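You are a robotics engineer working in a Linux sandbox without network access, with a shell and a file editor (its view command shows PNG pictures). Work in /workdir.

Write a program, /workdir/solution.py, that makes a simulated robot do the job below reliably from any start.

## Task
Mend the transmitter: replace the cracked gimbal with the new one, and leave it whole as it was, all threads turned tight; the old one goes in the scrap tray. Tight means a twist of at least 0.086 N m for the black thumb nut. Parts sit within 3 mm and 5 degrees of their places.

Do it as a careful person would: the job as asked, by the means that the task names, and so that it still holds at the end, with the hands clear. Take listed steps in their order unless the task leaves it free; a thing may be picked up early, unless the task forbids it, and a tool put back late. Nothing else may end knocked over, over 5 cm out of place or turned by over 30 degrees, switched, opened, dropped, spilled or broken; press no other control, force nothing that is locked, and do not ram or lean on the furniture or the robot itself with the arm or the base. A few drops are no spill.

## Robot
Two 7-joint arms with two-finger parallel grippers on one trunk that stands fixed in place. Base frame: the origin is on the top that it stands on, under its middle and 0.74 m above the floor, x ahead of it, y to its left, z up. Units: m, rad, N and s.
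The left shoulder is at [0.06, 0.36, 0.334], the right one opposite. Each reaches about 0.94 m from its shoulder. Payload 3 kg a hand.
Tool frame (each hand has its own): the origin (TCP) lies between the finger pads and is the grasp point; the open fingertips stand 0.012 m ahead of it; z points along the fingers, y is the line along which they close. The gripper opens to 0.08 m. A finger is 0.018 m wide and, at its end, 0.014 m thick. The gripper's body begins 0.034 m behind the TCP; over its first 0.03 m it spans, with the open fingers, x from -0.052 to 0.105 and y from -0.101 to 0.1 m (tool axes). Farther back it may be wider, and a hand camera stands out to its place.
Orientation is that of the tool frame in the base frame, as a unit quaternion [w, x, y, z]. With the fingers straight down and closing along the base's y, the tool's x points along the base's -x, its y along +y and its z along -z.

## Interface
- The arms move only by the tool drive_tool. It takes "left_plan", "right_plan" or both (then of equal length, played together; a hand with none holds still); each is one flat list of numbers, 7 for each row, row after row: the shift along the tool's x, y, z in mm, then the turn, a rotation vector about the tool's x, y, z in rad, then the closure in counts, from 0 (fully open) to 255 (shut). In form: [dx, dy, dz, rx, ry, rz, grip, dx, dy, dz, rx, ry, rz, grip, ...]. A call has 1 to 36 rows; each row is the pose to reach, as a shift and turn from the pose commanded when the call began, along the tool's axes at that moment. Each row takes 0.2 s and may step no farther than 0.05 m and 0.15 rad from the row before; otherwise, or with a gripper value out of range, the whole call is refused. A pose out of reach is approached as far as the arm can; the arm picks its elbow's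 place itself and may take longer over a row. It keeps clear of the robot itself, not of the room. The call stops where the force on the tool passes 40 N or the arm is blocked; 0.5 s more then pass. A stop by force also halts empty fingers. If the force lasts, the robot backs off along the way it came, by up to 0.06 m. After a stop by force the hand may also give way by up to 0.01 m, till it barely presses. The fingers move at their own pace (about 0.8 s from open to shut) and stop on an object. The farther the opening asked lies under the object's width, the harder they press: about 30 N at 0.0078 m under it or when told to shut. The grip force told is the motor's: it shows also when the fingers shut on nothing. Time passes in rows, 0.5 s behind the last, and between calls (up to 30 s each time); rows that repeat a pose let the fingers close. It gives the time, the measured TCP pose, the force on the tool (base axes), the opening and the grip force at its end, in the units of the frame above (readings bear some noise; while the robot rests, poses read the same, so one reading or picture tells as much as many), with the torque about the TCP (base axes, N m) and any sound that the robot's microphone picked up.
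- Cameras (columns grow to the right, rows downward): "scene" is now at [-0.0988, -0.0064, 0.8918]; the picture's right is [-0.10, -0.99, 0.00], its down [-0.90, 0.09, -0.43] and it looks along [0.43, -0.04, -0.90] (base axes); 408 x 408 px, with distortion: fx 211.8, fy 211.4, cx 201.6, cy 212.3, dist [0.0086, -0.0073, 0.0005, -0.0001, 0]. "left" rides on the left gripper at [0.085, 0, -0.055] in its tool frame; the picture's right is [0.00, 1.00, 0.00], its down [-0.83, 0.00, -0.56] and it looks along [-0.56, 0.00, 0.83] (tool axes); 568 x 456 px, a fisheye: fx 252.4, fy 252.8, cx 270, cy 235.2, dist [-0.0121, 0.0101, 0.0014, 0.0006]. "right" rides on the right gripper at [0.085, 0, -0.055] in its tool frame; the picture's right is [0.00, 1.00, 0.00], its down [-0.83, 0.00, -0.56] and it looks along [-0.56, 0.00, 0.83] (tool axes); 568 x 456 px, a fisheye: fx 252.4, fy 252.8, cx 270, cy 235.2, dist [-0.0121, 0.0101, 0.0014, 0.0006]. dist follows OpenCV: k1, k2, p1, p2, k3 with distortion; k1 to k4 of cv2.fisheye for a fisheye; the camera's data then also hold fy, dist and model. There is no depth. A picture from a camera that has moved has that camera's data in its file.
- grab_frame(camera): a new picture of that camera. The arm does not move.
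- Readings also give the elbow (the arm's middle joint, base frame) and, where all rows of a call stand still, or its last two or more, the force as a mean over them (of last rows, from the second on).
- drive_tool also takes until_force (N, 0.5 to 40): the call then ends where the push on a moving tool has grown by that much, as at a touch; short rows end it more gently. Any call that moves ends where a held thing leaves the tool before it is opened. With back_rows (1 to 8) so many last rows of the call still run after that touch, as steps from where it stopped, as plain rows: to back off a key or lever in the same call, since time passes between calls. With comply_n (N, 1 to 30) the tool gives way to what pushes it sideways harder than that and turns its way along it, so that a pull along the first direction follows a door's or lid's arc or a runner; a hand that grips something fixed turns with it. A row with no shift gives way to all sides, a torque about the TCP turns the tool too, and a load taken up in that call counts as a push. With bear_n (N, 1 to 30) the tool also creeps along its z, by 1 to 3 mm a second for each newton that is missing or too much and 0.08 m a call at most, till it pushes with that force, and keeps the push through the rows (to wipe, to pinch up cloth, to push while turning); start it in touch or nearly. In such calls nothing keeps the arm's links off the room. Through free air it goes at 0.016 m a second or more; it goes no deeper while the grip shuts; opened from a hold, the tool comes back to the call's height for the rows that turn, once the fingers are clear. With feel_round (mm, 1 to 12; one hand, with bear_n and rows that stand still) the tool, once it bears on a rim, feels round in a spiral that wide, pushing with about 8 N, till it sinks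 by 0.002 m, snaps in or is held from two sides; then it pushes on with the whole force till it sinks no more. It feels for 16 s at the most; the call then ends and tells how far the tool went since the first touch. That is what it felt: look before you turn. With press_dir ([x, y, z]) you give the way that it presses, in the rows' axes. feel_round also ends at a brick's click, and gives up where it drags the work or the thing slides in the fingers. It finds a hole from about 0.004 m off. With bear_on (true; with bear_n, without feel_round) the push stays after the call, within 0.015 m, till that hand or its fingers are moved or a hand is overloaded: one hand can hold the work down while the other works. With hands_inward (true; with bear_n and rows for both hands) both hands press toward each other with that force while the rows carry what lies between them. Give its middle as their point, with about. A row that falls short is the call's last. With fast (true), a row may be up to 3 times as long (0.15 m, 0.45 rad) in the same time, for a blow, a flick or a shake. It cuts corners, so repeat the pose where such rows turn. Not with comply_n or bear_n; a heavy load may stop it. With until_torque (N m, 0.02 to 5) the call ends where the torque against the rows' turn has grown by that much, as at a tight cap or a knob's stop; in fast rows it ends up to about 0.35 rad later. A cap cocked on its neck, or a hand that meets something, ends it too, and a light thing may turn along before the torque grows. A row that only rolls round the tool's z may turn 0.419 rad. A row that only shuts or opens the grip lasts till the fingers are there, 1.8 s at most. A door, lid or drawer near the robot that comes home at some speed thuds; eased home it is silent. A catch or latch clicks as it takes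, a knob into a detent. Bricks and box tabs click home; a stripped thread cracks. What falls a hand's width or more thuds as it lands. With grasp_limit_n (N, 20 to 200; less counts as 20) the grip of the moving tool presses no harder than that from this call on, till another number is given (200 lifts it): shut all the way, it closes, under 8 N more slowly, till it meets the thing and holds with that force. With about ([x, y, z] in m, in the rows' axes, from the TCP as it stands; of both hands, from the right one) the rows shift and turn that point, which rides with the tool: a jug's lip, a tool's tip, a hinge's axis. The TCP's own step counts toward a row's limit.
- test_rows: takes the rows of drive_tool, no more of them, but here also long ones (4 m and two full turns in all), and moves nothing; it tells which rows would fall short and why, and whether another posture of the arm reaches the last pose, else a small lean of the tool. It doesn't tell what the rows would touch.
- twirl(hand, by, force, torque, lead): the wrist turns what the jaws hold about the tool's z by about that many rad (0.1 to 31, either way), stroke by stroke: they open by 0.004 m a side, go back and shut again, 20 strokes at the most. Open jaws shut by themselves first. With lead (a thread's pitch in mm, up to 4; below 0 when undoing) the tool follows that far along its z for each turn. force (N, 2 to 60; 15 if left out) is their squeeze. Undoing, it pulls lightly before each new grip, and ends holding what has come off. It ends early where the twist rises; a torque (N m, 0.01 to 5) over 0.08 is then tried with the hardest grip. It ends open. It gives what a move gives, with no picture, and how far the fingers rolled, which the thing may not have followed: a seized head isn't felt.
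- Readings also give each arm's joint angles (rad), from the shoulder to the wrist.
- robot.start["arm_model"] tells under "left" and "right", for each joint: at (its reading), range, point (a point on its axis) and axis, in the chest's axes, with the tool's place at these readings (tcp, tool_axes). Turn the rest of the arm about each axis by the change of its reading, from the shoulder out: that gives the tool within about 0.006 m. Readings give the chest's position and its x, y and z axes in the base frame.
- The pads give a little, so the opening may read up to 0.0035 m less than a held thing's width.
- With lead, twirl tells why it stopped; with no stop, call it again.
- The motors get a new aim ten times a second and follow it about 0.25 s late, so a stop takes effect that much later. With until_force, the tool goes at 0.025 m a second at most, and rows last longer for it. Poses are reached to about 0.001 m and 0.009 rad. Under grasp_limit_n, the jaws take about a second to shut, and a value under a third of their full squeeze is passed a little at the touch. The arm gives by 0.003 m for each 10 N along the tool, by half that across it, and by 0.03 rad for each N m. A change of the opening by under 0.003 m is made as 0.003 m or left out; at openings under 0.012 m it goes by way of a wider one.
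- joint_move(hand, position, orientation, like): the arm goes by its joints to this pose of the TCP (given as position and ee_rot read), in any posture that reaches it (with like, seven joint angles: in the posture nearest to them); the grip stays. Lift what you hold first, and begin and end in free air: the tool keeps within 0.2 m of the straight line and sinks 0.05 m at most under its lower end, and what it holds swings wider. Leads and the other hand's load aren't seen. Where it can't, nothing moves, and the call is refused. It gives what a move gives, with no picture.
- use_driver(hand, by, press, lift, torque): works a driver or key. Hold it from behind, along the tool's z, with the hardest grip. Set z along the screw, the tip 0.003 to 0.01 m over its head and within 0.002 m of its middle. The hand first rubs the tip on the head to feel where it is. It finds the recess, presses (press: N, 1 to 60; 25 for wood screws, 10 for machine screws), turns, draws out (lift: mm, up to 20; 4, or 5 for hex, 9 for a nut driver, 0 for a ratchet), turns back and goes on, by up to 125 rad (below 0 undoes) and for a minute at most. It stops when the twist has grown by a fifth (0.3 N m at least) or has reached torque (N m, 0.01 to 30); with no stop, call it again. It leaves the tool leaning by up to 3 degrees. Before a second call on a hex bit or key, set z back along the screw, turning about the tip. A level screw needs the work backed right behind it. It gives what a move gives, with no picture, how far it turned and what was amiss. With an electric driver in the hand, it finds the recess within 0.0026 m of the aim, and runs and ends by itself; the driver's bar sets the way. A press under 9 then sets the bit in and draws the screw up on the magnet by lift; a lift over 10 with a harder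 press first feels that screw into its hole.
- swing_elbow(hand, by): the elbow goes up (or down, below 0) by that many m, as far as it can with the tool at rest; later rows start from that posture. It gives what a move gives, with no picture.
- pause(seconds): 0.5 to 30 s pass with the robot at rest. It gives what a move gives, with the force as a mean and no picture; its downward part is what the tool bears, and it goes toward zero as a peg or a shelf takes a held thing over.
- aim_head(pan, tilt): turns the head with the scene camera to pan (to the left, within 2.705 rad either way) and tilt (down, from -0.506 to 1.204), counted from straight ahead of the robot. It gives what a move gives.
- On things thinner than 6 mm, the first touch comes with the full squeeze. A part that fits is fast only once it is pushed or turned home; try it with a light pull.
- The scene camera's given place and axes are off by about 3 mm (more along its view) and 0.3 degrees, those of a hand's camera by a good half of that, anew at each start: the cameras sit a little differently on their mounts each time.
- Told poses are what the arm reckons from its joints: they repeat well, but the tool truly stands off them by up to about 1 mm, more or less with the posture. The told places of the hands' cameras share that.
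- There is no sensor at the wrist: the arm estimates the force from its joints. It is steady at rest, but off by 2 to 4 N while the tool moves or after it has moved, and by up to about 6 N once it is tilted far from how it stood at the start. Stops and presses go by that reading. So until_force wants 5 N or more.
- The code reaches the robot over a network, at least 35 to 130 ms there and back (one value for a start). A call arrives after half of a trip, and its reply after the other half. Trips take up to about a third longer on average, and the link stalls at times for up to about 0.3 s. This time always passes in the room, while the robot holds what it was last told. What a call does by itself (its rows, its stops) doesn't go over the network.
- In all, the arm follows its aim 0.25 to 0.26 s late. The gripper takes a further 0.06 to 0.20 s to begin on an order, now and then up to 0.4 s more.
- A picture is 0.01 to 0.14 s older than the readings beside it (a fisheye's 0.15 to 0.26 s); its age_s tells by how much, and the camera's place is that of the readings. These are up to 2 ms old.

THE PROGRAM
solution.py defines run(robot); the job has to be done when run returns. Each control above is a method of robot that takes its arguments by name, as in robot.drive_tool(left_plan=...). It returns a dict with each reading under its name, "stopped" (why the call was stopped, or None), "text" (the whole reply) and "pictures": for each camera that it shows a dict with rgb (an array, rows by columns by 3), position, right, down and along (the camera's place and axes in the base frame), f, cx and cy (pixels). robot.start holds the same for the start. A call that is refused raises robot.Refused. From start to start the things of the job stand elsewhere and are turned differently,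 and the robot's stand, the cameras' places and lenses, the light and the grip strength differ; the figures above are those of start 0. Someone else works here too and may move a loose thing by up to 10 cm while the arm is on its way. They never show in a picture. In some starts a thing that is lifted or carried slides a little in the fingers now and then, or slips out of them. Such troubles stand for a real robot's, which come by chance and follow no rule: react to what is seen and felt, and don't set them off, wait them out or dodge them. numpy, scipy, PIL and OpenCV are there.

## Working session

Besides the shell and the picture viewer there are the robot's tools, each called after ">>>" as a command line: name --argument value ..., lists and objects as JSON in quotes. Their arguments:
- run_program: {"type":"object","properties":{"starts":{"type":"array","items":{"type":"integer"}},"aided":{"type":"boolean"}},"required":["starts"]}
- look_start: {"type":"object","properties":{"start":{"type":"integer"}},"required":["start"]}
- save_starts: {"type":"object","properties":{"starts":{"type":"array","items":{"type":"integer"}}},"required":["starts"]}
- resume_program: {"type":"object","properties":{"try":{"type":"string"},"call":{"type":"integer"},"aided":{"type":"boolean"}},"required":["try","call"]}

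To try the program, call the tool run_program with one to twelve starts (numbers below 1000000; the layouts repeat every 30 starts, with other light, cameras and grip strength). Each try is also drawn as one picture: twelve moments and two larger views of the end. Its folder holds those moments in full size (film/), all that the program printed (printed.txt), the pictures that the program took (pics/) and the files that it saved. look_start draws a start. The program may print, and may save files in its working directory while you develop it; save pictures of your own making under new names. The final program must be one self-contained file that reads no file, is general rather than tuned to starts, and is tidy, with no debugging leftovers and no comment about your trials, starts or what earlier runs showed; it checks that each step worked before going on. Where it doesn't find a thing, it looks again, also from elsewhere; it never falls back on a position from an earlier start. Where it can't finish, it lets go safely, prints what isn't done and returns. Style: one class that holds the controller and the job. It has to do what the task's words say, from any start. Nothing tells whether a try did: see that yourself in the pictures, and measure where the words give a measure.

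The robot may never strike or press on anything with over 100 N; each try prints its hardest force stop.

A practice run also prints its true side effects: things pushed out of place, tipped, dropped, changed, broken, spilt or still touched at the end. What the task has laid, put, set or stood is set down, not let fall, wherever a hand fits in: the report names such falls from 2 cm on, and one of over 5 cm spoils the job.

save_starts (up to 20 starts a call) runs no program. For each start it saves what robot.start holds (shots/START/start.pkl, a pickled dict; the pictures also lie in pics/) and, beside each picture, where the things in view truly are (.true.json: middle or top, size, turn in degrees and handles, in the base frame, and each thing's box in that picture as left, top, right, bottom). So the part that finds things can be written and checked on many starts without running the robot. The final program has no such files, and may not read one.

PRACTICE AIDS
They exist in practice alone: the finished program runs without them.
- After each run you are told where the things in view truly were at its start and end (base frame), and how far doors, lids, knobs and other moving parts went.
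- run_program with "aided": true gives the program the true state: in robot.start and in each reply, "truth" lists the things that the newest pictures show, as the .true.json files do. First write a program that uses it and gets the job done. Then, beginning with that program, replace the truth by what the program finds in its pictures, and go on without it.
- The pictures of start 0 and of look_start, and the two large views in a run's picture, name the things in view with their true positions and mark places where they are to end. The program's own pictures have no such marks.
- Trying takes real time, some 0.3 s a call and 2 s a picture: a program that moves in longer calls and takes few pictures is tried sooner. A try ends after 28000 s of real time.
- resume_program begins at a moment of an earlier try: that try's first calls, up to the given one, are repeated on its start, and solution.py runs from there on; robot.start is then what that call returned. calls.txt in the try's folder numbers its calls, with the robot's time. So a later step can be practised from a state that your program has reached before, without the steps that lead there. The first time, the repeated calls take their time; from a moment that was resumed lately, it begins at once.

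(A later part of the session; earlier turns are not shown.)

>>> run_program --starts '[1,7,8,9,10,13,19,22,24,28,35,36]' --aided true

```text
start 1: the program ran to its end; ended at 209 s after 127 calls; force stops 1, the hardest at 50 N; side effects: none; picture: runs/014_start1/film.png
truly, at the start (base frame, m): new gimbal middle [0.155, -0.186, 0.042], turned -133.0 degrees; right gimbal middle [0.228, -0.016, 0.048], turned -90.0 degrees; white face shell middle [0.22, 0.03, 0.05], turned -90.0 degrees; black thumb nut middle [0.176, 0.096, 0.058], turned -90.0 degrees; black thumb nut middle [0.176, -0.036, 0.058], turned -90.0 degrees; cracked gimbal middle [0.228, 0.076, 0.048], turned -90.0 degrees; scrap tray top [0.286, -0.21, 0.014], turned 90.0 degrees; transmitter leaflet middle [0.517, 0.033, 0.133], turned -87.0 degrees; scrap tray middle [0.286, -0.21, 0.024], turned -90.0 degrees; green repair board middle [0.265, 0.03, 0.01], turned -90.0 degrees; orange fuse middle [0.347, 0.445, 0.02], turned -90.0 degrees; transmitter lower shell middle [0.234, 0.03, 0.036], turned -90.0 degrees; blue pack lid middle [0.277, 0.435, 0.017], turned -90.0 degrees
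truly, at the end (base frame, m): new gimbal middle [0.155, -0.186, 0.042], turned -133.0 degrees; right gimbal middle [0.227, -0.016, 0.048], turned -90.0 degrees; gimbal clamp middle [0.226, 0.029, 0.053], turned -90.0 degrees; white face shell middle [0.219, 0.03, 0.05], turned -90.0 degrees; black thumb nut middle [0.176, 0.096, 0.058], turned -90.0 degrees; black thumb nut middle [0.223, -0.119, 0.018], turned -180.0 degrees; cracked gimbal middle [0.227, 0.075, 0.048], turned -90.0 degrees; scrap tray top [0.286, -0.21, 0.014], turned 90.0 degrees; battery pack leaflet middle [0.503, 0.62, 0.133], turned -90.0 degrees; blue pack lid middle [0.277, 0.435, 0.017], turned -90.0 degrees
Stopped, because six tries did not do it. Not done: take off the right thumb nut; take off the left thumb nut; take off the face shell; take off the gimbal clamp; put the cracked gimbal in the scrap tray; fit the new gimbal; fit the gimbal clamp; fit the face shell; tighten the right thumb nut; tighten the left thumb nut.
t 208.7 pics 21 calls 127

start 7: the program ran to its end; ended at 506 s after 334 calls; force stops 0; side effects: none; picture: runs/014_start7/film.png
truly, at the start (base frame, m): new gimbal middle [0.179, -0.198, 0.039], turned 170.0 degrees; right gimbal middle [0.278, -0.066, 0.048], turned -90.0 degrees; gimbal clamp middle [0.278, -0.02, 0.053], turned -90.0 degrees; white face shell middle [0.27, -0.02, 0.05], turned -90.0 degrees; black thumb nut middle [0.226, 0.046, 0.058], turned -90.0 degrees; black thumb nut middle [0.226, -0.086, 0.058], turned -90.0 degrees; cracked gimbal middle [0.278, 0.026, 0.048], turned -90.0 degrees; scrap tray top [0.336, -0.26, 0.014], turned 90.0 degrees; transmitter leaflet middle [0.591, 0.018, 0.133], turned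 -85.0 degrees; scrap tray middle [0.336, -0.26, 0.024], turned -90.0 degrees
truly, at the end (base frame, m): new gimbal middle [0.278, 0.026, 0.048], turned -90.0 degrees; right gimbal middle [0.278, -0.067, 0.048], turned -90.0 degrees; gimbal clamp middle [0.277, -0.021, 0.053], turned -90.0 degrees; white face shell middle [0.294, 0.176, 0.026], turned -90.0 degrees; black thumb nut middle [0.382, 0.12, 0.016], turned -66.0 degrees; black thumb nut middle [0.398, -0.161, 0.016], turned -67.0 degrees; cracked gimbal middle [0.336, -0.26, 0.046], turned -90.0 degrees; scrap tray top [0.336, -0.26, 0.014], turned 90.0 degrees; battery pack leaflet middle [0.553, 0.57, 0.133], turned -90.0 degrees; gold thumb nut middle [0.392, 0.508, 0.006], turned -90.0 degrees; copper bus plate middle [0.36, 0.577, 0.006], turned -90.0 degrees; gold thumb nut middle [0.342, 0.508, 0.006], turned -90.0 degrees; orange fuse middle [0.397, 0.395, 0.02], turned -90.0 degrees; blue pack lid middle [0.327, 0.385, 0.017], turned -90.0 degrees; grey cell spacer middle [0.24, 0.385, 0.01], turned -90.0 degrees
Stopped, because there is no room on the board for the face shell. Not done: fit the face shell; tighten the right thumb nut; tighten the left thumb nut.
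t 506.0 pics 56 calls 334

start 8: the program ran to its end; ended at 811 s after 461 calls; force stops 1, the hardest at 42 N; side effects: none; picture: runs/014_start8/film.png
truly, at the start (base frame, m): new gimbal middle [0.216, -0.177, 0.042], turned 25.0 degrees; right gimbal middle [0.278, 0.034, 0.048], turned -90.0 degrees; gimbal clamp middle [0.278, 0.08, 0.053], turned -90.0 degrees; white face shell middle [0.27, 0.08, 0.05], turned -90.0 degrees; black thumb nut middle [0.226, 0.146, 0.058], turned -90.0 degrees; black thumb nut middle [0.226, 0.014, 0.058], turned -90.0 degrees; cracked gimbal middle [0.278, 0.126, 0.048], turned -90.0 degrees; scrap tray top [0.336, -0.16, 0.014], turned 90.0 degrees; scrap tray middle [0.336, -0.16, 0.024], turned -90.0 degrees; orange fuse middle [0.397, 0.495, 0.02], turned -90.0 degrees; transmitter leaflet middle [0.591, 0.079, 0.133], turned -90.0 degrees; battery pack leaflet middle [0.554, 0.67, 0.133], turned -90.0 degrees; blue pack lid middle [0.327, 0.485, 0.017], turned -90.0 degrees; gold thumb nut middle [0.392, 0.608, 0.006], turned -90.0 degrees; gold thumb nut middle [0.342, 0.608, 0.006], turned -90.0 degrees; green repair board middle [0.315, 0.08, 0.01], turned -90.0 degrees
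truly, at the end (base frame, m): new gimbal middle [0.279, 0.126, 0.048], turned -90.0 degrees; right gimbal middle [0.278, 0.035, 0.048], turned -91.0 degrees; gimbal clamp middle [0.279, 0.08, 0.053], turned -91.0 degrees; white face shell middle [0.271, 0.08, 0.05], turned -90.0 degrees; black thumb nut middle [0.227, 0.147, 0.058], turned 70.0 degrees; black thumb nut middle [0.226, 0.015, 0.058], turned 23.0 degrees; cracked gimbal middle [0.336, -0.161, 0.046], turned -90.0 degrees; scrap tray top [0.336, -0.16, 0.014], turned 90.0 degrees; battery pack leaflet middle [0.554, 0.67, 0.133], turned -90.0 degrees; orange fuse middle [0.397, 0.495, 0.02], turned -90.0 degrees; gold thumb nut middle [0.392, 0.608, 0.006], turned -90.0 degrees; blue pack lid middle [0.327, 0.485, 0.017], turned -90.0 degrees; gold thumb nut middle [0.342, 0.608, 0.006], turned -90.0 degrees; copper bus plate middle [0.36, 0.677, 0.006], turned -90.0 degrees; cell holder middle [0.26, 0.67, 0.055], turned -90.0 degrees; grey cell spacer middle [0.24, 0.485, 0.01], turned -90.0 degrees
The transmitter is mended and the cracked gimbal is in the scrap tray.
t 811.4 pics 76 calls 461

start 9: the program ran to its end; ended at 144 s after 68 calls; force stops 1, the hardest at 40 N; side effects: none; picture: runs/014_start9/film.png
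truly, at the start (base frame, m): new gimbal middle [0.176, -0.184, 0.039], turned 127.0 degrees; right gimbal middle [0.278, -0.016, 0.048], turned -90.0 degrees; gimbal clamp middle [0.278, 0.03, 0.053], turned -90.0 degrees; white face shell middle [0.27, 0.03, 0.05], turned -90.0 degrees; black thumb nut middle [0.226, 0.096, 0.058], turned -90.0 degrees; black thumb nut middle [0.226, -0.036, 0.058], turned -90.0 degrees; cracked gimbal middle [0.278, 0.076, 0.048], turned -90.0 degrees; scrap tray top [0.336, -0.21, 0.014], turned 90.0 degrees; transmitter leaflet middle [0.566, 0.085, 0.133], turned -93.0 degrees; scrap tray middle [0.336, -0.21, 0.024], turned -90.0 degrees; green repair board middle [0.315, 0.03, 0.01], turned -90.0 degrees; transmitter lower shell middle [0.284, 0.03, 0.036], turned -90.0 degrees; orange fuse middle [0.397, 0.445, 0.02], turned -90.0 degrees
truly, at the end (base frame, m): new gimbal middle [0.176, -0.184, 0.039], turned 127.0 degrees; right gimbal middle [0.279, -0.015, 0.048], turned -90.0 degrees; gimbal clamp middle [0.279, 0.031, 0.053], turned -90.0 degrees; white face shell middle [0.271, 0.031, 0.05], turned -90.0 degrees; black thumb nut middle [0.227, 0.097, 0.058], turned -90.0 degrees; black thumb nut middle [0.273, -0.054, 0.058], turned -110.0 degrees; cracked gimbal middle [0.279, 0.077, 0.048], turned -90.0 degrees; scrap tray top [0.336, -0.21, 0.014], turned 90.0 degrees; battery pack leaflet middle [0.554, 0.62, 0.133], turned -90.0 degrees; orange fuse middle [0.397, 0.445, 0.02], turned -90.0 degrees; gold thumb nut middle [0.392, 0.558, 0.006], turned -90.0 degrees; gold thumb nut middle [0.342, 0.558, 0.006], turned -90.0 degrees; copper bus plate middle [0.36, 0.627, 0.006], turned -90.0 degrees; blue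 pack lid middle [0.327, 0.435, 0.017], turned -90.0 degrees; cell holder middle [0.26, 0.62, 0.055], turned -90.0 degrees; copper bus plate middle [0.36, 0.703, 0.006], turned -90.0 degrees
Stopped, because there is no room on the board for the right thumb nut. Not done: take off the right thumb nut; take off the left thumb nut; take off the face shell; take off the gimbal clamp; put the cracked gimbal in the scrap tray; fit the new gimbal; fit the gimbal clamp; fit the face shell; tighten the right thumb nut; tighten the left thumb nut.
t 143.6 pics 7 calls 68

start 10: the program ran to its end; ended at 170 s after 82 calls; force stops 1, the hardest at 64 N; side effects: none; picture: runs/014_start10/film.png
truly, at the start (base frame, m): new gimbal middle [0.172, -0.07, 0.037], turned -83.0 degrees; right gimbal middle [0.278, 0.084, 0.048], turned -90.0 degrees; gimbal clamp middle [0.278, 0.13, 0.053], turned -90.0 degrees; white face shell middle [0.27, 0.13, 0.05], turned -90.0 degrees; black thumb nut middle [0.226, 0.196, 0.058], turned -90.0 degrees; black thumb nut middle [0.226, 0.064, 0.058], turned -90.0 degrees; cracked gimbal middle [0.278, 0.176, 0.048], turned -90.0 degrees; scrap tray top [0.336, -0.11, 0.014], turned 90.0 degrees; orange fuse middle [0.397, 0.545, 0.02], turned -90.0 degrees; blue pack lid middle [0.327, 0.535, 0.017], turned -90.0 degrees; battery pack leaflet middle [0.554, 0.72, 0.133], turned -90.0 degrees; gold thumb nut middle [0.392, 0.658, 0.006], turned -90.0 degrees; transmitter leaflet middle [0.599, 0.122, 0.133], turned -94.0 degrees; gold thumb nut middle [0.342, 0.658, 0.006], turned -90.0 degrees; grey cell spacer middle [0.24, 0.535, 0.01], turned -90.0 degrees; copper bus plate middle [0.36, 0.727, 0.006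], turned -90.0 degrees
truly, at the end (base frame, m): new gimbal middle [0.202, -0.076, 0.042], turned -93.0 degrees; right gimbal middle [0.277, 0.083, 0.048], turned -90.0 degrees; gimbal clamp middle [0.277, 0.129, 0.053], turned -90.0 degrees; white face shell middle [0.269, 0.13, 0.05], turned -90.0 degrees; black thumb nut middle [0.225, 0.196, 0.058], turned -90.0 degrees; black thumb nut middle [0.269, 0.009, 0.018], turned -177.0 degrees; cracked gimbal middle [0.277, 0.175, 0.048], turned -90.0 degrees; scrap tray top [0.336, -0.11, 0.014], turned 90.0 degrees; orange fuse middle [0.397, 0.545, 0.02], turned -90.0 degrees; battery pack leaflet middle [0.554, 0.72, 0.133], turned -90.0 degrees; blue pack lid middle [0.327, 0.535, 0.017], turned -90.0 degrees; gold thumb nut middle [0.392, 0.658, 0.006], turned -90.0 degrees; gold thumb nut middle [0.342, 0.658, 0.006], turned -90.0 degrees; grey cell spacer middle [0.24, 0.535, 0.01], turned -90.0 degrees; copper bus plate middle [0.36, 0.727, 0.006], turned -90.0 degrees; orange t-shirt middle [0.183, -0.622, 0.04], its own corners (two of the hem, then the upper outer ends) [[0.193, -0.505, 0.002], [0.202, -0.633, 0.002], [0.079, -0.521, 0.002], [0.254, -0.549, 0.001]], the middle of its top edge [0.159, -0.756, 0.005], 13% lying open
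Stopped, because the right thumb nut is not to be seen. Not done: take off the right thumb nut; take off the left thumb nut; take off the face shell; take off the gimbal clamp; put the cracked gimbal in the scrap tray; fit the new gimbal; fit the gimbal clamp; fit the face shell; tighten the right thumb nut; tighten the left thumb nut.
t 170.4 pics 13 calls 82

start 13: the program ran to its end; ended at 206 s after 152 calls; force stops 0; side effects: none; picture: runs/014_start13/film.png
truly, at the start (base frame, m): new gimbal middle [0.155, -0.038, 0.042], turned -102.0 degrees; right gimbal middle [0.228, 0.084, 0.048], turned -90.0 degrees; white face shell middle [0.22, 0.13, 0.05], turned -90.0 degrees; cracked gimbal middle [0.228, 0.176, 0.048], turned -90.0 degrees; scrap tray top [0.286, -0.11, 0.014], turned 90.0 degrees; transmitter leaflet middle [0.527, 0.068, 0.133], turned -83.0 degrees; orange fuse middle [0.347, 0.545, 0.02], turned -90.0 degrees; battery pack leaflet middle [0.503, 0.72, 0.133], turned -90.0 degrees; blue pack lid middle [0.277, 0.535, 0.017], turned -90.0 degrees; gold thumb nut middle [0.342, 0.658, 0.006], turned -90.0 degrees; gold thumb nut middle [0.292, 0.658, 0.006], turned -90.0 degrees; scrap tray middle [0.286, -0.11, 0.024], turned -90.0 degrees; grey cell spacer middle [0.19, 0.535, 0.01], turned -90.0 degrees
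truly, at the end (base frame, m): new gimbal middle [0.155, -0.038, 0.042], turned -102.0 degrees; right gimbal middle [0.227, 0.084, 0.048], turned -90.0 degrees; gimbal clamp middle [0.227, 0.13, 0.053], turned -90.0 degrees; white face shell middle [0.219, 0.13, 0.05], turned -90.0 degrees; black thumb nut middle [0.175, 0.196, 0.058], turned -90.0 degrees; black thumb nut middle [0.243, -0.014, 0.018], turned -74.0 degrees; cracked gimbal middle [0.227, 0.176, 0.048], turned -90.0 degrees; scrap tray top [0.286, -0.11, 0.014], turned 90.0 degrees; battery pack leaflet middle [0.503, 0.72, 0.133], turned -90.0 degrees; orange fuse middle [0.347, 0.545, 0.02], turned -90.0 degrees; blue pack lid middle [0.277, 0.535, 0.017], turned -90.0 degrees; gold thumb nut middle [0.342, 0.658, 0.006], turned -90.0 degrees; gold thumb nut middle [0.292, 0.658, 0.006], turned -90.0 degrees; copper bus plate middle [0.31, 0.727, 0.006], turned -90.0 degrees; grey cell spacer middle [0.19, 0.535, 0.01], turned -90.0 degrees; orange t-shirt middle [0.133, -0.622, 0.04], its own corners (two of the hem, then the upper outer ends) [[0.143, -0.504, 0.002], [0.152, -0.633, 0.002], [0.03, -0.521, 0.002], [0.204, -0.549, 0.001]], the middle of its top edge [0.11, -0.756, 0.005], 13% lying open
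Stopped, because the right thumb nut is out of reach. Not done: take off the right thumb nut; take off the left thumb nut; take off the face shell; take off the gimbal clamp; put the cracked gimbal in the scrap tray; fit the new gimbal; fit the gimbal clamp; fit the face shell; tighten the right thumb nut; tighten the left thumb nut.
t 205.9 pics 25 calls 152

start 19: the program ran to its end; ended at 149 s after 66 calls; force stops 1, the hardest at 40 N; side effects: none; picture: runs/014_start19/film.png
truly, at the start (base frame, m): new gimbal middle [0.151, -0.191, 0.042], turned -54.0 degrees; right gimbal middle [0.228, -0.016, 0.048], turned -90.0 degrees; white face shell middle [0.22, 0.03, 0.05], turned -90.0 degrees; cracked gimbal middle [0.228, 0.076, 0.048], turned -90.0 degrees; scrap tray top [0.286, -0.21, 0.014], turned 90.0 degrees; transmitter leaflet middle [0.548, 0.034, 0.133], turned -95.0 degrees; scrap tray middle [0.286, -0.21, 0.024], turned -90.0 degrees; green repair board middle [0.265, 0.03, 0.01], turned -90.0 degrees; orange fuse middle [0.347, 0.445, 0.02], turned -90.0 degrees; transmitter lower shell middle [0.234, 0.03, 0.036], turned -90.0 degrees
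truly, at the end (base frame, m): new gimbal middle [0.164, -0.191, 0.042], turned -58.0 degrees; right gimbal middle [0.228, -0.016, 0.048], turned -90.0 degrees; white face shell middle [0.219, 0.029, 0.05], turned -90.0 degrees; black thumb nut middle [0.222, -0.056, 0.058], turned -106.0 degrees; cracked gimbal middle [0.227, 0.075, 0.048], turned -90.0 degrees; scrap tray top [0.287, -0.21, 0.014], turned 90.0 degrees; battery pack leaflet middle [0.504, 0.62, 0.133], turned -90.0 degrees; orange fuse middle [0.347, 0.445, 0.02], turned -90.0 degrees; gold thumb nut middle [0.342, 0.558, 0.006], turned -90.0 degrees; gold thumb nut middle [0.292, 0.558, 0.006], turned -90.0 degrees; copper bus plate middle [0.31, 0.627, 0.006], turned -90.0 degrees; blue pack lid middle [0.277, 0.435, 0.017], turned -90.0 degrees; copper bus plate middle [0.31, 0.703, 0.006], turned -90.0 degrees; lithium cell middle [0.329, 0.787, 0.039], turned 90.0 degrees; lithium cell middle [0.281, 0.787, 0.039], turned 90.0 degrees; grey cell spacer middle [0.19, 0.435, 0.01], turned -90.0 degrees
Stopped, because there is no room on the board for the right thumb nut. Not done: take off the right thumb nut; take off the left thumb nut; take off the face shell; take off the gimbal clamp; put the cracked gimbal in the scrap tray; fit the new gimbal; fit the gimbal clamp; fit the face shell; tighten the right thumb nut; tighten the left thumb nut.
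t 149.1 pics 8 calls 66

start 22: the program ran to its end; ended at 202 s after 120 calls; force stops 1, the hardest at 54 N; side effects: none; picture: runs/014_start22/film.png
truly, at the start (base frame, m): new gimbal middle [0.176, -0.1, 0.039], turned 137.0 degrees; right gimbal middle [0.278, 0.034, 0.048], turned -90.0 degrees; gimbal clamp middle [0.278, 0.08, 0.053], turned -90.0 degrees; white face shell middle [0.27, 0.08, 0.05], turned -90.0 degrees; black thumb nut middle [0.226, 0.146, 0.058], turned -90.0 degrees; black thumb nut middle [0.226, 0.014, 0.058], turned -90.0 degrees; cracked gimbal middle [0.278, 0.126, 0.048], turned -90.0 degrees; scrap tray top [0.336, -0.16, 0.014], turned 90.0 degrees; transmitter leaflet middle [0.583, 0.131, 0.133], turned -95.0 degrees; scrap tray middle [0.336, -0.16, 0.024], turned -90.0 degrees; orange fuse middle [0.397, 0.495, 0.02], turned -90.0 degrees; blue pack lid middle [0.327, 0.485, 0.017], turned -90.0 degrees
truly, at the end (base frame, m): new gimbal middle [0.176, -0.1, 0.039], turned 138.0 degrees; right gimbal middle [0.277, 0.034, 0.048], turned -90.0 degrees; gimbal clamp middle [0.276, 0.079, 0.053], turned -90.0 degrees; white face shell middle [0.269, 0.08, 0.05], turned -90.0 degrees; black thumb nut middle [0.225, 0.146, 0.058], turned -90.0 degrees; black thumb nut middle [0.279, -0.026, 0.016], turned 111.0 degrees; cracked gimbal middle [0.277, 0.125, 0.048], turned -90.0 degrees; scrap tray top [0.336, -0.16, 0.014], turned 90.0 degrees; battery pack leaflet middle [0.553, 0.67, 0.133], turned -90.0 degrees; orange fuse middle [0.397, 0.495, 0.02], turned -90.0 degrees; gold thumb nut middle [0.392, 0.608, 0.006], turned -90.0 degrees; blue pack lid middle [0.327, 0.485, 0.017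], turned -90.0 degrees; gold thumb nut middle [0.342, 0.608, 0.006], turned -90.0 degrees; copper bus plate middle [0.36, 0.677, 0.006], turned -90.0 degrees; cell holder middle [0.26, 0.67, 0.055], turned -90.0 degrees; grey cell spacer middle [0.24, 0.485, 0.01], turned -90.0 degrees
Stopped, because six tries did not do it. Not done: take off the right thumb nut; take off the left thumb nut; take off the face shell; take off the gimbal clamp; put the cracked gimbal in the scrap tray; fit the new gimbal; fit the gimbal clamp; fit the face shell; tighten the right thumb nut; tighten the left thumb nut.
t 201.5 pics 21 calls 120

start 24: the program ran to its end; ended at 165 s after 82 calls; force stops 1, the hardest at 46 N; side effects: none; picture: runs/014_start24/film.png
truly, at the start (base frame, m): new gimbal middle [0.217, -0.183, 0.042], turned 143.0 degrees; right gimbal middle [0.278, -0.016, 0.048], turned -90.0 degrees; gimbal clamp middle [0.278, 0.03, 0.053], turned -90.0 degrees; white face shell middle [0.27, 0.03, 0.05], turned -90.0 degrees; black thumb nut middle [0.226, 0.096, 0.058], turned -90.0 degrees; black thumb nut middle [0.226, -0.036, 0.058], turned -90.0 degrees; cracked gimbal middle [0.278, 0.076, 0.048], turned -90.0 degrees; scrap tray top [0.336, -0.21, 0.014], turned 90.0 degrees; transmitter leaflet middle [0.579, 0.097, 0.133], turned -83.0 degrees; scrap tray middle [0.336, -0.21, 0.024], turned -90.0 degrees; green repair board middle [0.315, 0.03, 0.01], turned -90.0 degrees; orange fuse middle [0.397, 0.445, 0.02], turned -90.0 degrees
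truly, at the end (base frame, m): new gimbal middle [0.217, -0.183, 0.042], turned 143.0 degrees; right gimbal middle [0.278, -0.015, 0.048], turned -90.0 degrees; gimbal clamp middle [0.279, 0.032, 0.053], turned -90.0 degrees; white face shell middle [0.27, 0.031, 0.05], turned -90.0 degrees; black thumb nut middle [0.226, 0.097, 0.058], turned -90.0 degrees; black thumb nut middle [0.276, -0.026, 0.061], turned -173.0 degrees; cracked gimbal middle [0.278, 0.077, 0.048], turned -90.0 degrees; scrap tray top [0.336, -0.21, 0.014], turned 90.0 degrees; battery pack leaflet middle [0.553, 0.62, 0.133], turned -90.0 degrees; orange fuse middle [0.397, 0.445, 0.02], turned -90.0 degrees; gold thumb nut middle [0.392, 0.558, 0.006], turned -90.0 degrees; gold thumb nut middle [0.342, 0.558, 0.006], turned -90.0 degrees; copper bus plate middle [0.36, 0.627, 0.006], turned -90.0 degrees; blue pack lid middle [0.327, 0.435, 0.017], turned -90.0 degrees; cell holder middle [0.26, 0.62, 0.055], turned -90.0 degrees; copper bus plate middle [0.36, 0.703, 0.006], turned -90.0 degrees
Stopped, because the right thumb nut is not to be seen. Not done: take off the right thumb nut; take off the left thumb nut; take off the face shell; take off the gimbal clamp; put the cracked gimbal in the scrap tray; fit the new gimbal; fit the gimbal clamp; fit the face shell; tighten the right thumb nut; tighten the left thumb nut.
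t 164.7 pics 13 calls 82

start 28: the program ran to its end; ended at 853 s after 484 calls; force stops 0; side effects: none; picture: runs/014_start28/film.png
truly, at the start (base frame, m): new gimbal middle [0.224, -0.034, 0.042], turned -127.0 degrees; right gimbal middle [0.278, 0.134, 0.048], turned -90.0 degrees; gimbal clamp middle [0.278, 0.18, 0.053], turned -90.0 degrees; white face shell middle [0.27, 0.18, 0.05], turned -90.0 degrees; black thumb nut middle [0.226, 0.246, 0.058], turned -90.0 degrees; black thumb nut middle [0.226, 0.114, 0.058], turned -90.0 degrees; cracked gimbal middle [0.278, 0.226, 0.048], turned -90.0 degrees; scrap tray top [0.336, -0.06, 0.014], turned 90.0 degrees; transmitter leaflet middle [0.584, 0.072, 0.133], turned -94.0 degrees; orange fuse middle [0.397, 0.595, 0.02], turned -90.0 degrees; blue pack lid middle [0.327, 0.585, 0.017], turned -90.0 degrees; grey cell spacer middle [0.24, 0.585, 0.01], turned -90.0 degrees; gold thumb nut middle [0.392, 0.708, 0.006], turned -90.0 degrees; battery pack leaflet middle [0.554, 0.77, 0.133], turned -90.0 degrees; gold thumb nut middle [0.342, 0.708, 0.006], turned -90.0 degrees; scrap tray middle [0.336, -0.06, 0.024], turned -90.0 degrees
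truly, at the end (base frame, m): new gimbal middle [0.278, 0.227, 0.048], turned -90.0 degrees; right gimbal middle [0.277, 0.135, 0.048], turned -90.0 degrees; gimbal clamp middle [0.278, 0.181, 0.053], turned -90.0 degrees; white face shell middle [0.27, 0.18, 0.05], turned -90.0 degrees; black thumb nut middle [0.225, 0.246, 0.058], turned 30.0 degrees; black thumb nut middle [0.225, 0.114, 0.058], turned 73.0 degrees; cracked gimbal middle [0.336, -0.06, 0.046], turned -90.0 degrees; scrap tray top [0.336, -0.06, 0.014], turned 90.0 degrees; orange fuse middle [0.397, 0.595, 0.02], turned -90.0 degrees; blue pack lid middle [0.327, 0.585, 0.017], turned -90.0 degrees; battery pack leaflet middle [0.554, 0.77, 0.133], turned -90.0 degrees; gold thumb nut middle [0.392, 0.708, 0.006], turned -90.0 degrees; gold thumb nut middle [0.342, 0.708, 0.006], turned -90.0 degrees; orange t-shirt middle [0.183, -0.572, 0.04], its own corners (two of the hem, then the upper outer ends) [[0.193, -0.455, 0.002], [0.202, -0.583, 0.002], [0.079, -0.471, 0.002], [0.254, -0.499, 0.001]], the middle of its top edge [0.159, -0.706, 0.005], 13% lying open; grey cell spacer middle [0.24, 0.585, 0.01], turned -90.0 degrees; copper bus plate middle [0.36, 0.777, 0.006], turned -90.0 degrees
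The transmitter is mended and the cracked gimbal is in the scrap tray.
t 852.6 pics 75 calls 484

start 35: the program ran to its end; ended at 273 s after 113 calls; force stops 1, the hardest at 51 N; side effects: none; picture: runs/014_start35/film.png
truly, at the start (base frame, m): new gimbal middle [0.175, -0.222, 0.038], turned 20.0 degrees; right gimbal middle [0.278, -0.066, 0.048], turned -90.0 degrees; white face shell middle [0.27, -0.02, 0.05], turned -90.0 degrees; black thumb nut middle [0.226, 0.046, 0.058], turned -90.0 degrees; black thumb nut middle [0.226, -0.086, 0.058], turned -90.0 degrees; cracked gimbal middle [0.278, 0.026, 0.048], turned -90.0 degrees; scrap tray top [0.336, -0.26, 0.014], turned 90.0 degrees; transmitter leaflet middle [0.576, -0.052, 0.133], turned -95.0 degrees; scrap tray middle [0.336, -0.26, 0.024], turned -90.0 degrees; green repair board middle [0.315, -0.02, 0.01], turned -90.0 degrees; transmitter lower shell middle [0.284, -0.02, 0.036], turned -90.0 degrees
truly, at the end (base frame, m): new gimbal middle [0.192, -0.231, 0.036], turned 16.0 degrees; right gimbal middle [0.308, -0.081, 0.048], turned -90.0 degrees; white face shell middle [0.3, -0.035, 0.05], turned -90.0 degrees; black thumb nut middle [0.291, 0.091, 0.018], turned -1.0 degrees; black thumb nut middle [0.427, -0.173, 0.016], turned -68.0 degrees; cracked gimbal middle [0.308, 0.011, 0.048], turned -90.0 degrees; scrap tray top [0.364, -0.273, 0.014], turned 90.0 degrees; battery pack leaflet middle [0.553, 0.57, 0.133], turned -90.0 degrees; gold thumb nut middle [0.392, 0.508, 0.006], turned -90.0 degrees; orange fuse middle [0.397, 0.395, 0.02], turned -90.0 degrees; blue pack lid middle [0.327, 0.385, 0.017], turned -90.0 degrees; grey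 cell spacer middle [0.24, 0.385, 0.01], turned -90.0 degrees; scrap tray middle [0.364, -0.273, 0.024], turned -90.0 degrees
Stopped, because there is no room on the board for the left thumb nut. Not done: take off the left thumb nut; take off the face shell; take off the gimbal clamp; put the cracked gimbal in the scrap tray; fit the new gimbal; fit the gimbal clamp; fit the face shell; tighten the right thumb nut; tighten the left thumb nut.
t 272.6 pics 13 calls 113

start 36: the program ran to its end; ended at 165 s after 108 calls; force stops 1, the hardest at 48 N; side effects: none; picture: runs/014_start36/film.png
truly, at the start (base frame, m): new gimbal middle [0.182, 0.179, 0.042], turned 128.0 degrees; right gimbal middle [0.228, -0.016, 0.048], turned -90.0 degrees; gimbal clamp middle [0.228, 0.03, 0.053], turned -90.0 degrees; white face shell middle [0.22, 0.03, 0.05], turned -90.0 degrees; black thumb nut middle [0.176, 0.096, 0.058], turned -90.0 degrees; black thumb nut middle [0.176, -0.036, 0.058], turned -90.0 degrees; cracked gimbal middle [0.228, 0.076, 0.048], turned -90.0 degrees; scrap tray top [0.286, -0.21, 0.014], turned 90.0 degrees; transmitter leaflet middle [0.533, 0.085, 0.133], turned -94.0 degrees; orange fuse middle [0.347, 0.445, 0.02], turned -90.0 degrees; blue pack lid middle [0.277, 0.435, 0.017], turned -90.0 degrees; battery pack leaflet middle [0.503, 0.62, 0.133], turned -90.0 degrees; scrap tray middle [0.286, -0.21, 0.024], turned -90.0 degrees; gold thumb nut middle [0.342, 0.558, 0.006], turned -90.0 degrees; green repair board middle [0.265, 0.03, 0.01], turned -90.0 degrees; grey cell spacer middle [0.19, 0.435, 0.01], turned -90.0 degrees
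truly, at the end (base frame, m): new gimbal middle [0.182, 0.179, 0.042], turned 128.0 degrees; right gimbal middle [0.228, -0.015, 0.048], turned -91.0 degrees; gimbal clamp middle [0.229, 0.031, 0.053], turned -91.0 degrees; white face shell middle [0.22, 0.031, 0.05], turned -91.0 degrees; black thumb nut middle [0.177, 0.097, 0.058], turned -91.0 degrees; black thumb nut middle [0.227, -0.117, 0.018], turned 78.0 degrees; cracked gimbal middle [0.229, 0.077, 0.048], turned -91.0 degrees; scrap tray top [0.286, -0.21, 0.014], turned 90.0 degrees; battery pack leaflet middle [0.503, 0.62, 0.133], turned -90.0 degrees; orange fuse middle [0.347, 0.445, 0.02], turned -90.0 degrees; gold thumb nut middle [0.342, 0.558, 0.006], turned -90.0 degrees; gold thumb nut middle [0.292, 0.558, 0.006], turned -90.0 degrees; copper bus plate middle [0.31, 0.627, 0.006], turned -90.0 degrees; blue pack lid middle [0.277, 0.435, 0.017], turned -90.0 degrees; copper bus plate middle [0.31, 0.703, 0.006], turned -90.0 degrees; cell holder middle [0.21, 0.62, 0.055], turned -90.0 degrees
Stopped, because the right thumb nut is out of reach. Not done: take off the right thumb nut; take off the left thumb nut; take off the face shell; take off the gimbal clamp; put the cracked gimbal in the scrap tray; fit the new gimbal; fit the gimbal clamp; fit the face shell; tighten the right thumb nut; tighten the left thumb nut.
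t 165.2 pics 11 calls 108
```

```bash
cd /workdir; for s in 9 13; do echo == $s; awk '/< spin/{f=1} f' runs/014_start$s/log.txt | sed 's/  */ /g; s/\[ /[/g' | grep -v "PIC\|^ [0-9.]* [<>] \(hover\|lift\|set_down\)" | head -13 | cut -c1-330; done; for s in 1 7 8 10 19 22 24 28 35 36; do echo == $s; grep "twirl {'by': -\|passed its" runs/014_start$s/log.txt | sed 's/  */ /g' | cut -c1-200; done
```

```text
== 9
 89.3 < spin None
 89.3 twirl {'by': -1} ['fingers rolled: -0.995', 'strokes: 1'] [225.8 -36.2 71.9] gap 0.0255 0.1 F [2.0, -0.3, 0.1] q [0.4 0.1 0.6 2.8 -0.4 0.2 0.6] #41
 95.9 twirl {'by': -9} ['fingers rolled: -4.538', 'strokes: 2', 'stopped: it has come off its thread and is still held'] [225.5 -37.2 77.3] gap 0.0156 22.7 F [-0.7, 1.3, 0.2] q [-0.4 0.5 1.3 2.7 -1.2 0.6 -3.4] #42
 105.9 drive_tool {} [] [225.5 -37.2 77.3] gap 0.0154 38.9 F [-0.6, 1.5, 0.3] q [-0.4 0.5 1.3 2.7 -1.2 0.6 -3.4] #43
 108.3 move True [225.5 -37.2 97.3 -59.1 -0.4 0.1] off [0.7 0.2 -0.3 -0. -0. -0. ] F [0.7, 0.5, -0.4] gap 15.4 q [-0.5 0.5 1.4 2.7 -1.1 0.6 -3.4] #44
 109.2 move True [226. -37.7 125. -59.1 -0.4 0.1] off [-0.4 -0.3 0.3 0.1 0. -0. ] F [2.4, 1.6, -0.9] gap 15.4 q [-0.7 0.6 1.6 2.8 -1. 0.7 -3.5] #45
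 110.2 move True [225.5 -37.2 125. -59.1 -0.4 0.1] off [0.3 -0.1 0.5 -0. -0. -0. ] F [2.4, 2.0, -0.8] gap 15.4 q [-0.7 0.6 1.6 2.8 -1. 0.7 -3.5] #46
 110.2 drive_tool {} ['right hand out of reach, approached as far as the arm can: row 3 (row 3: joint 7 at its end (1 is at the shoulder); short by 0.02 m and 0.122 rad)'] [271.8 -56.7 124.9] gap 0.0154 38.3 F [0.8, 2.1, 0.1] q [-0.8 1.4 1.6 2.7 -1.5 1.5 -3.6] #47
 111.8 move False [398.6 -111.2 125. -0. -0. -0. ] off [-126.8 54.5 -0.1 -43.6 -0.3 -0.1] F [0.8, 2.1, 0.1] gap 15.4 q [-0.8 1.4 1.6 2.7 -1.5 1.5 -3.6] #47
 111.8 > give_up_hold
 112.8 hold right thumb nut True q 0.88 [0. -0. -15. 0. -0. 0.1] [271.7 -56.8 109.8 -43.6 -0.2 -0.1] ERR [0.7 -0.8 -0.2] yaw -22.6 tilt 0
 112.8 drive_tool {} ["stopped in row 15 (right hand): the force on the tool changed by as much as was asked; the commanded pose now lies on the row's line, as far along as the tool got"] [271.4 -56. 67.1] gap 0.0154 38.7 F [0.2, -1.3, 1.6] q [-0.8 1.4 1.4 2.7 -1.7 1.3 -3.6] #50
 116.6 move False [271.7 -56.7 15. -43.6 -0.3 -0.1] off [-0.4 0.2 52.2 0.1 0.1 0.1] F [0.2, -1.3, 1.6] gap 15.4 q [-0.8 1.4 1.4 2.7 -1.7 1.3 -3.6] #50
== 13
 90.8 < spin None
 90.8 twirl {'by': -1} ['fingers rolled: -0.995', 'strokes: 1'] [174.6 63.4 71.7] gap 0.0257 0.0 F [1.4, -0.9, 0.0] q [0.7 0.3 0.6 2.6 -0.5 0.4 0.7] #42
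 97.8 twirl {'by': -9} ['fingers rolled: -4.538', 'strokes: 2', 'stopped: it has come off its thread and is still held'] [175.4 63.3 77.3] gap 0.0156 23.1 F [2.7, 0.4, 0.9] q [-0. 0.7 1.2 2.5 -1.2 0.7 -3.3] #43
 107.8 drive_tool {} [] [175.4 63.3 77.3] gap 0.0156 23.0 F [2.7, 0.5, 0.8] q [-0. 0.7 1.2 2.5 -1.2 0.7 -3.3] #44
 110.2 move True [175.4 63.3 97.3 -47.3 -0.1 -0.2] off [0.6 -0.4 0.1 0. 0. -0. ] F [1.1, 0.1, -0.7] gap 15.6 q [-0.1 0.7 1.3 2.5 -1.1 0.8 -3.4] #45
 111.1 move True [175.5 62.6 125. -47.3 -0.1 -0.2] off [-0.4 0.3 -0.4 0. 0. -0. ] F [1.4, -2.1, 0.0] gap 15.6 q [-0.2 0.7 1.4 2.5 -1.1 0.8 -3.4] #46
 112.1 move True [175.4 63.3 125. -47.3 -0.1 -0.2] off [0.6 -0.2 0.3 0. 0. -0. ] F [2.0, -2.0, 1.3] gap 15.6 q [-0.2 0.7 1.4 2.5 -1. 0.8 -3.4] #47
 112.1 drive_tool {} ['right hand out of reach, approached as far as the arm can: row 3 (row 3: joint 7 at its end (1 is at the shoulder); short by 0.022 m and 0.105 rad)'] [229.2 40.8 125.3] gap 0.0156 22.9 F [0.3, -1.8, -0.6] q [-0.4 1.4 1.5 2.5 -1.5 1.4 -3.6] #48
 113.8 move False [348.7 -9.6 125. 0. 0. -0. ] off [-119.5 50.4 0.3 -32.8 0.1 -0.1] F [0.3, -1.8, -0.6] gap 15.6 q [-0.4 1.4 1.5 2.5 -1.5 1.4 -3.6] #48
 113.8 > give_up_hold
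 114.9 hold right thumb nut True q 1.00 [0. -0. -14.4 -0. 0. 0.1] [229. 40.8 110.9 -32.8 0.1 -0.1] ERR [0. -0.2 -0.1] yaw -22.8 tilt 0
 114.9 drive_tool {} ["stopped in row 15 (right hand): the force on the tool changed by as much as was asked; the commanded pose now lies on the row's line, as far along as the tool got"] [228.9 40.7 66.7] gap 0.0156 22.4 F [-0.4, -0.6, 0.0] q [-0.4 1.4 1.4 2.5 -1.6 1.3 -3.6] #51
 118.6 move False [229. 40.8 14.4 -32.8 0.1 -0.1] off [0. -0. 52.3 -0. 0. 0. ] F [-0.4, -0.6, 0.0] gap 15.6 q [-0.4 1.4 1.4 2.5 -1.6 1.3 -3.6] #51
== 1
 90.5 twirl {'by': -1} ['fingers rolled: -0.995', 'strokes: 1'] [176.2 -37.2 71.5] gap 0.0257 0.1 F [0.3, 2.0, -1.9] q [ 0.5 0.1 0.7 2.9 -0.4 0.2 0.7] #42
 97.2 twirl {'by': -9} ['fingers rolled: -4.538', 'strokes: 2', 'stopped: it has come off its thread and is still held'] [175.7 -38.4 76.2] gap 0.0156 26.4 F [1.8, -0.3, -2.4] q [-0.4 0.5 1.3 2.8 -1.2
 123.3 joint_move {} ['stops so far: 1, the hardest at 50 N', 'stopped (right hand): the force on the tool passed its limit at 50 N (the readings are from after the stop); the commanded pose is now th
== 7
 88.8 twirl {'by': -1} ['fingers rolled: -0.995', 'strokes: 1'] [225.6 -86.5 71.5] gap 0.0257 0.1 F [0.9, 0.6, 0.4] q [ 0.3 0.1 0.7 3. -0.2 0.1 0.5] #41
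 95.2 twirl {'by': -9} ['fingers rolled: -2.793', 'strokes: 2', 'stopped: it has come off its thread and is still held'] [225.9 -86.3 77.7] gap 0.0156 21.0 F [2.0, -1.5, -3.4] q [-0.4 0.1 1.3 2.9 -0.4
 201.8 twirl {'by': -1} ['fingers rolled: -0.995', 'strokes: 1'] [225. 45.9 71.5] gap 0.0257 0.1 F [1.0, 0.6, -1.3] q [-0.8 -0.6 2.1 2.5 1. 0.6 -0.3] #87
 208.7 twirl {'by': -9} ['fingers rolled: -3.491', 'strokes: 2', 'stopped: it has come off its thread and is still held'] [225.2 46.2 77.1] gap 0.0156 21.3 F [0.9, 1.4, -2.1] q [-1.3 -0.3 2.6 2.6 0.4 
== 8
 89.5 twirl {'by': -1} ['fingers rolled: -0.995', 'strokes: 1'] [225.4 14.3 72.3] gap 0.0256 0.0 F [0.2, 0.2, -0.2] q [ 0.5 0.2 0.5 2.7 -0.4 0.3 0.7] #42
 96.2 twirl {'by': -9} ['fingers rolled: -4.538', 'strokes: 2', 'stopped: it has come off its thread and is still held'] [226.1 13.7 77.7] gap 0.0157 21.4 F [-1.2, 0.3, -0.9] q [-0.2 0.6 1.2 2.6 -1.2 
 122.4 joint_move {} ['stops so far: 1, the hardest at 42 N', 'stopped (right hand): the force on the tool passed its limit at 42 N (the readings are from after the stop); the commanded pose is now th
 245.3 twirl {'by': -1} ['stops so far: 1, the hardest at 42 N', 'fingers rolled: -0.995', 'strokes: 1'] [225. 146. 71.4] gap 0.0258 0.0 F [0.6, 2.0, -0.2] q [ 0.7 0.5 0.5 2.2 -0.5 0.5 0.7] #119
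 252.0 twirl {'by': -9} ['stops so far: 1, the hardest at 42 N', 'fingers rolled: -4.363', 'strokes: 2', 'stopped: it has come off its thread and is still held'] [224.9 146.3 76.7] gap 0.0157 21.1 F [
== 10
 90.2 twirl {'by': -1} ['fingers rolled: -0.995', 'strokes: 1'] [225.1 64. 72.7] gap 0.0257 0.0 F [-0.8, -0.1, -0.2] q [ 0.5 0.3 0.6 2.5 -0.5 0.4 0.8] #42
 97.0 twirl {'by': -9} ['fingers rolled: -4.538', 'strokes: 2', 'stopped: it has come off its thread and is still held'] [226. 63.6 78.4] gap 0.0158 21.1 F [-0.7, 0.1, -0.7] q [-0.1 0.8 1.2 2.4 -1.2 0
 122.5 joint_move {} ['stops so far: 1, the hardest at 64 N', 'stopped (right hand): the force on the tool passed its limit at 64 N (the readings are from after the stop); the commanded pose is now th
== 19
 89.6 twirl {'by': -1} ['fingers rolled: -0.995', 'strokes: 1'] [175.2 -36.1 71.5] gap 0.0257 0.1 F [0.1, 1.5, -0.2] q [ 0.4 0.1 0.7 2.9 -0.4 0.2 0.7] #42
 96.3 twirl {'by': -9} ['fingers rolled: -4.538', 'strokes: 2', 'stopped: it has come off its thread and is still held'] [175.4 -36.5 76.4] gap 0.0156 22.1 F [-0.5, 1.9, -1.3] q [-0.4 0.5 1.3 2.8 -1.2
 121.5 joint_move {} ['stops so far: 1, the hardest at 40 N', 'stopped (right hand): the force on the tool passed its limit at 40 N (the readings are from after the stop); the commanded pose is now th
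== 22
 87.2 twirl {'by': -1} ['fingers rolled: -0.995', 'strokes: 1'] [225.3 13.7 72.1] gap 0.0258 0.0 F [-0.9, -0.2, -0.1] q [ 0.6 0.2 0.5 2.7 -0.4 0.3 0.7] #42
 93.6 twirl {'by': -9} ['fingers rolled: -4.538', 'strokes: 2', 'stopped: it has come off its thread and is still held'] [225.2 13.5 76.7] gap 0.0156 22.3 F [-1.4, -1.0, -1.2] q [-0.2 0.6 1.2 2.6 -1.2
 118.8 joint_move {} ['stops so far: 1, the hardest at 54 N', 'stopped (right hand): the force on the tool passed its limit at 54 N (the readings are from after the stop); the commanded pose is now th
== 24
 89.5 twirl {'by': -1} ['fingers rolled: -0.995', 'strokes: 1'] [226. -35.6 71.5] gap 0.0255 0.1 F [-0.8, -1.9, 0.0] q [ 0.5 0.1 0.5 2.8 -0.3 0.2 0.6] #42
 96.4 twirl {'by': -9} ['fingers rolled: -4.538', 'strokes: 2', 'stopped: it has come off its thread and is still held'] [225.9 -35.8 76.7] gap 0.0155 24.3 F [-1.2, 0.6, -0.7] q [-0.4 0.5 1.2 2.7 -1.1
 121.3 joint_move {} ['stops so far: 1, the hardest at 46 N', 'stopped (right hand): the force on the tool passed its limit at 46 N (the readings are from after the stop); the commanded pose is now th
== 28
 92.4 twirl {'by': -1} ['fingers rolled: -0.995', 'strokes: 1'] [227. 114. 72.] gap 0.0255 0.0 F [-2.1, 3.6, -0.7] q [ 0.7 0.4 0.5 2.4 -0.5 0.5 0.7] #42
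 98.5 twirl {'by': -9} ['fingers rolled: -4.363', 'strokes: 2', 'stopped: it has come off its thread and is still held'] [227.2 114.1 77.7] gap 0.0155 25.4 F [-0.1, 1.5, -3.0] q [ 0. 0.8 1.1 2.3 -1.1 
 237.2 twirl {'by': -1} ['fingers rolled: -0.995', 'strokes: 1'] [226. 245.4 70.1] gap 0.0255 0.1 F [-0.4, 0.7, -2.1] q [ 0.6 0.8 0.7 1.9 -0.8 0.8 -0.7] #108
 243.6 twirl {'by': -9} ['fingers rolled: -1.92', 'strokes: 2', 'stopped: it has come off its thread and is still held'] [225.6 245.6 75.3] gap 0.0166 22.7 F [-2.1, 0.3, -0.4] q [ 0.5 0.9 0.8 1.8 -0.9
== 35
 92.1 twirl {'by': -1} ['fingers rolled: -0.995', 'strokes: 1'] [225.1 -86.3 74.3] gap 0.0256 0.1 F [0.1, -0.3, -0.6] q [ 0.3 0. 0.7 3. -0.1 0.2 0.5] #42
 98.8 twirl {'by': -9} ['fingers rolled: -3.665', 'strokes: 2', 'stopped: it has come off its thread and is still held'] [225.4 -86.5 81. ] gap 0.0158 22.6 F [0.4, 0.9, -0.4] q [-0.1 -0. 1.2 3. 0.1 0.
 211.2 twirl {'by': -1} ['fingers rolled: -0.995', 'strokes: 1'] [224.8 45.6 71.7] gap 0.0256 0.1 F [0.2, 0.8, -0.3] q [ 0.7 0.3 0.4 2.6 -0.4 0.3 0.7] #89
 218.0 twirl {'by': -9} ['fingers rolled: -4.538', 'strokes: 2', 'stopped: it has come off its thread and is still held'] [224.5 45. 77.4] gap 0.0156 23.4 F [0.1, 0.5, -0.9] q [-0.1 0.7 1.1 2.5 -1.1 0
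 244.1 joint_move {} ['stops so far: 1, the hardest at 51 N', 'stopped (right hand): the force on the tool passed its limit at 51 N (the readings are from after the stop); the commanded pose is now th
== 36
 89.9 twirl {'by': -1} ['fingers rolled: -0.995', 'strokes: 1'] [176. -36. 72.1] gap 0.0255 0.0 F [1.0, -0.3, 0.7] q [ 0.5 0.1 0.7 2.9 -0.4 0.2 0.6] #42
 96.3 twirl {'by': -9} ['fingers rolled: -4.538', 'strokes: 2', 'stopped: it has come off its thread and is still held'] [176.3 -36.8 78.8] gap 0.0157 26.0 F [0.3, -0.7, -0.1] q [-0.4 0.5 1.3 2.8 -1.2
 122.0 joint_move {} ['stops so far: 1, the hardest at 48 N', 'stopped (right hand): the force on the tool passed its limit at 48 N (the readings are from after the stop); the commanded pose is now th
```

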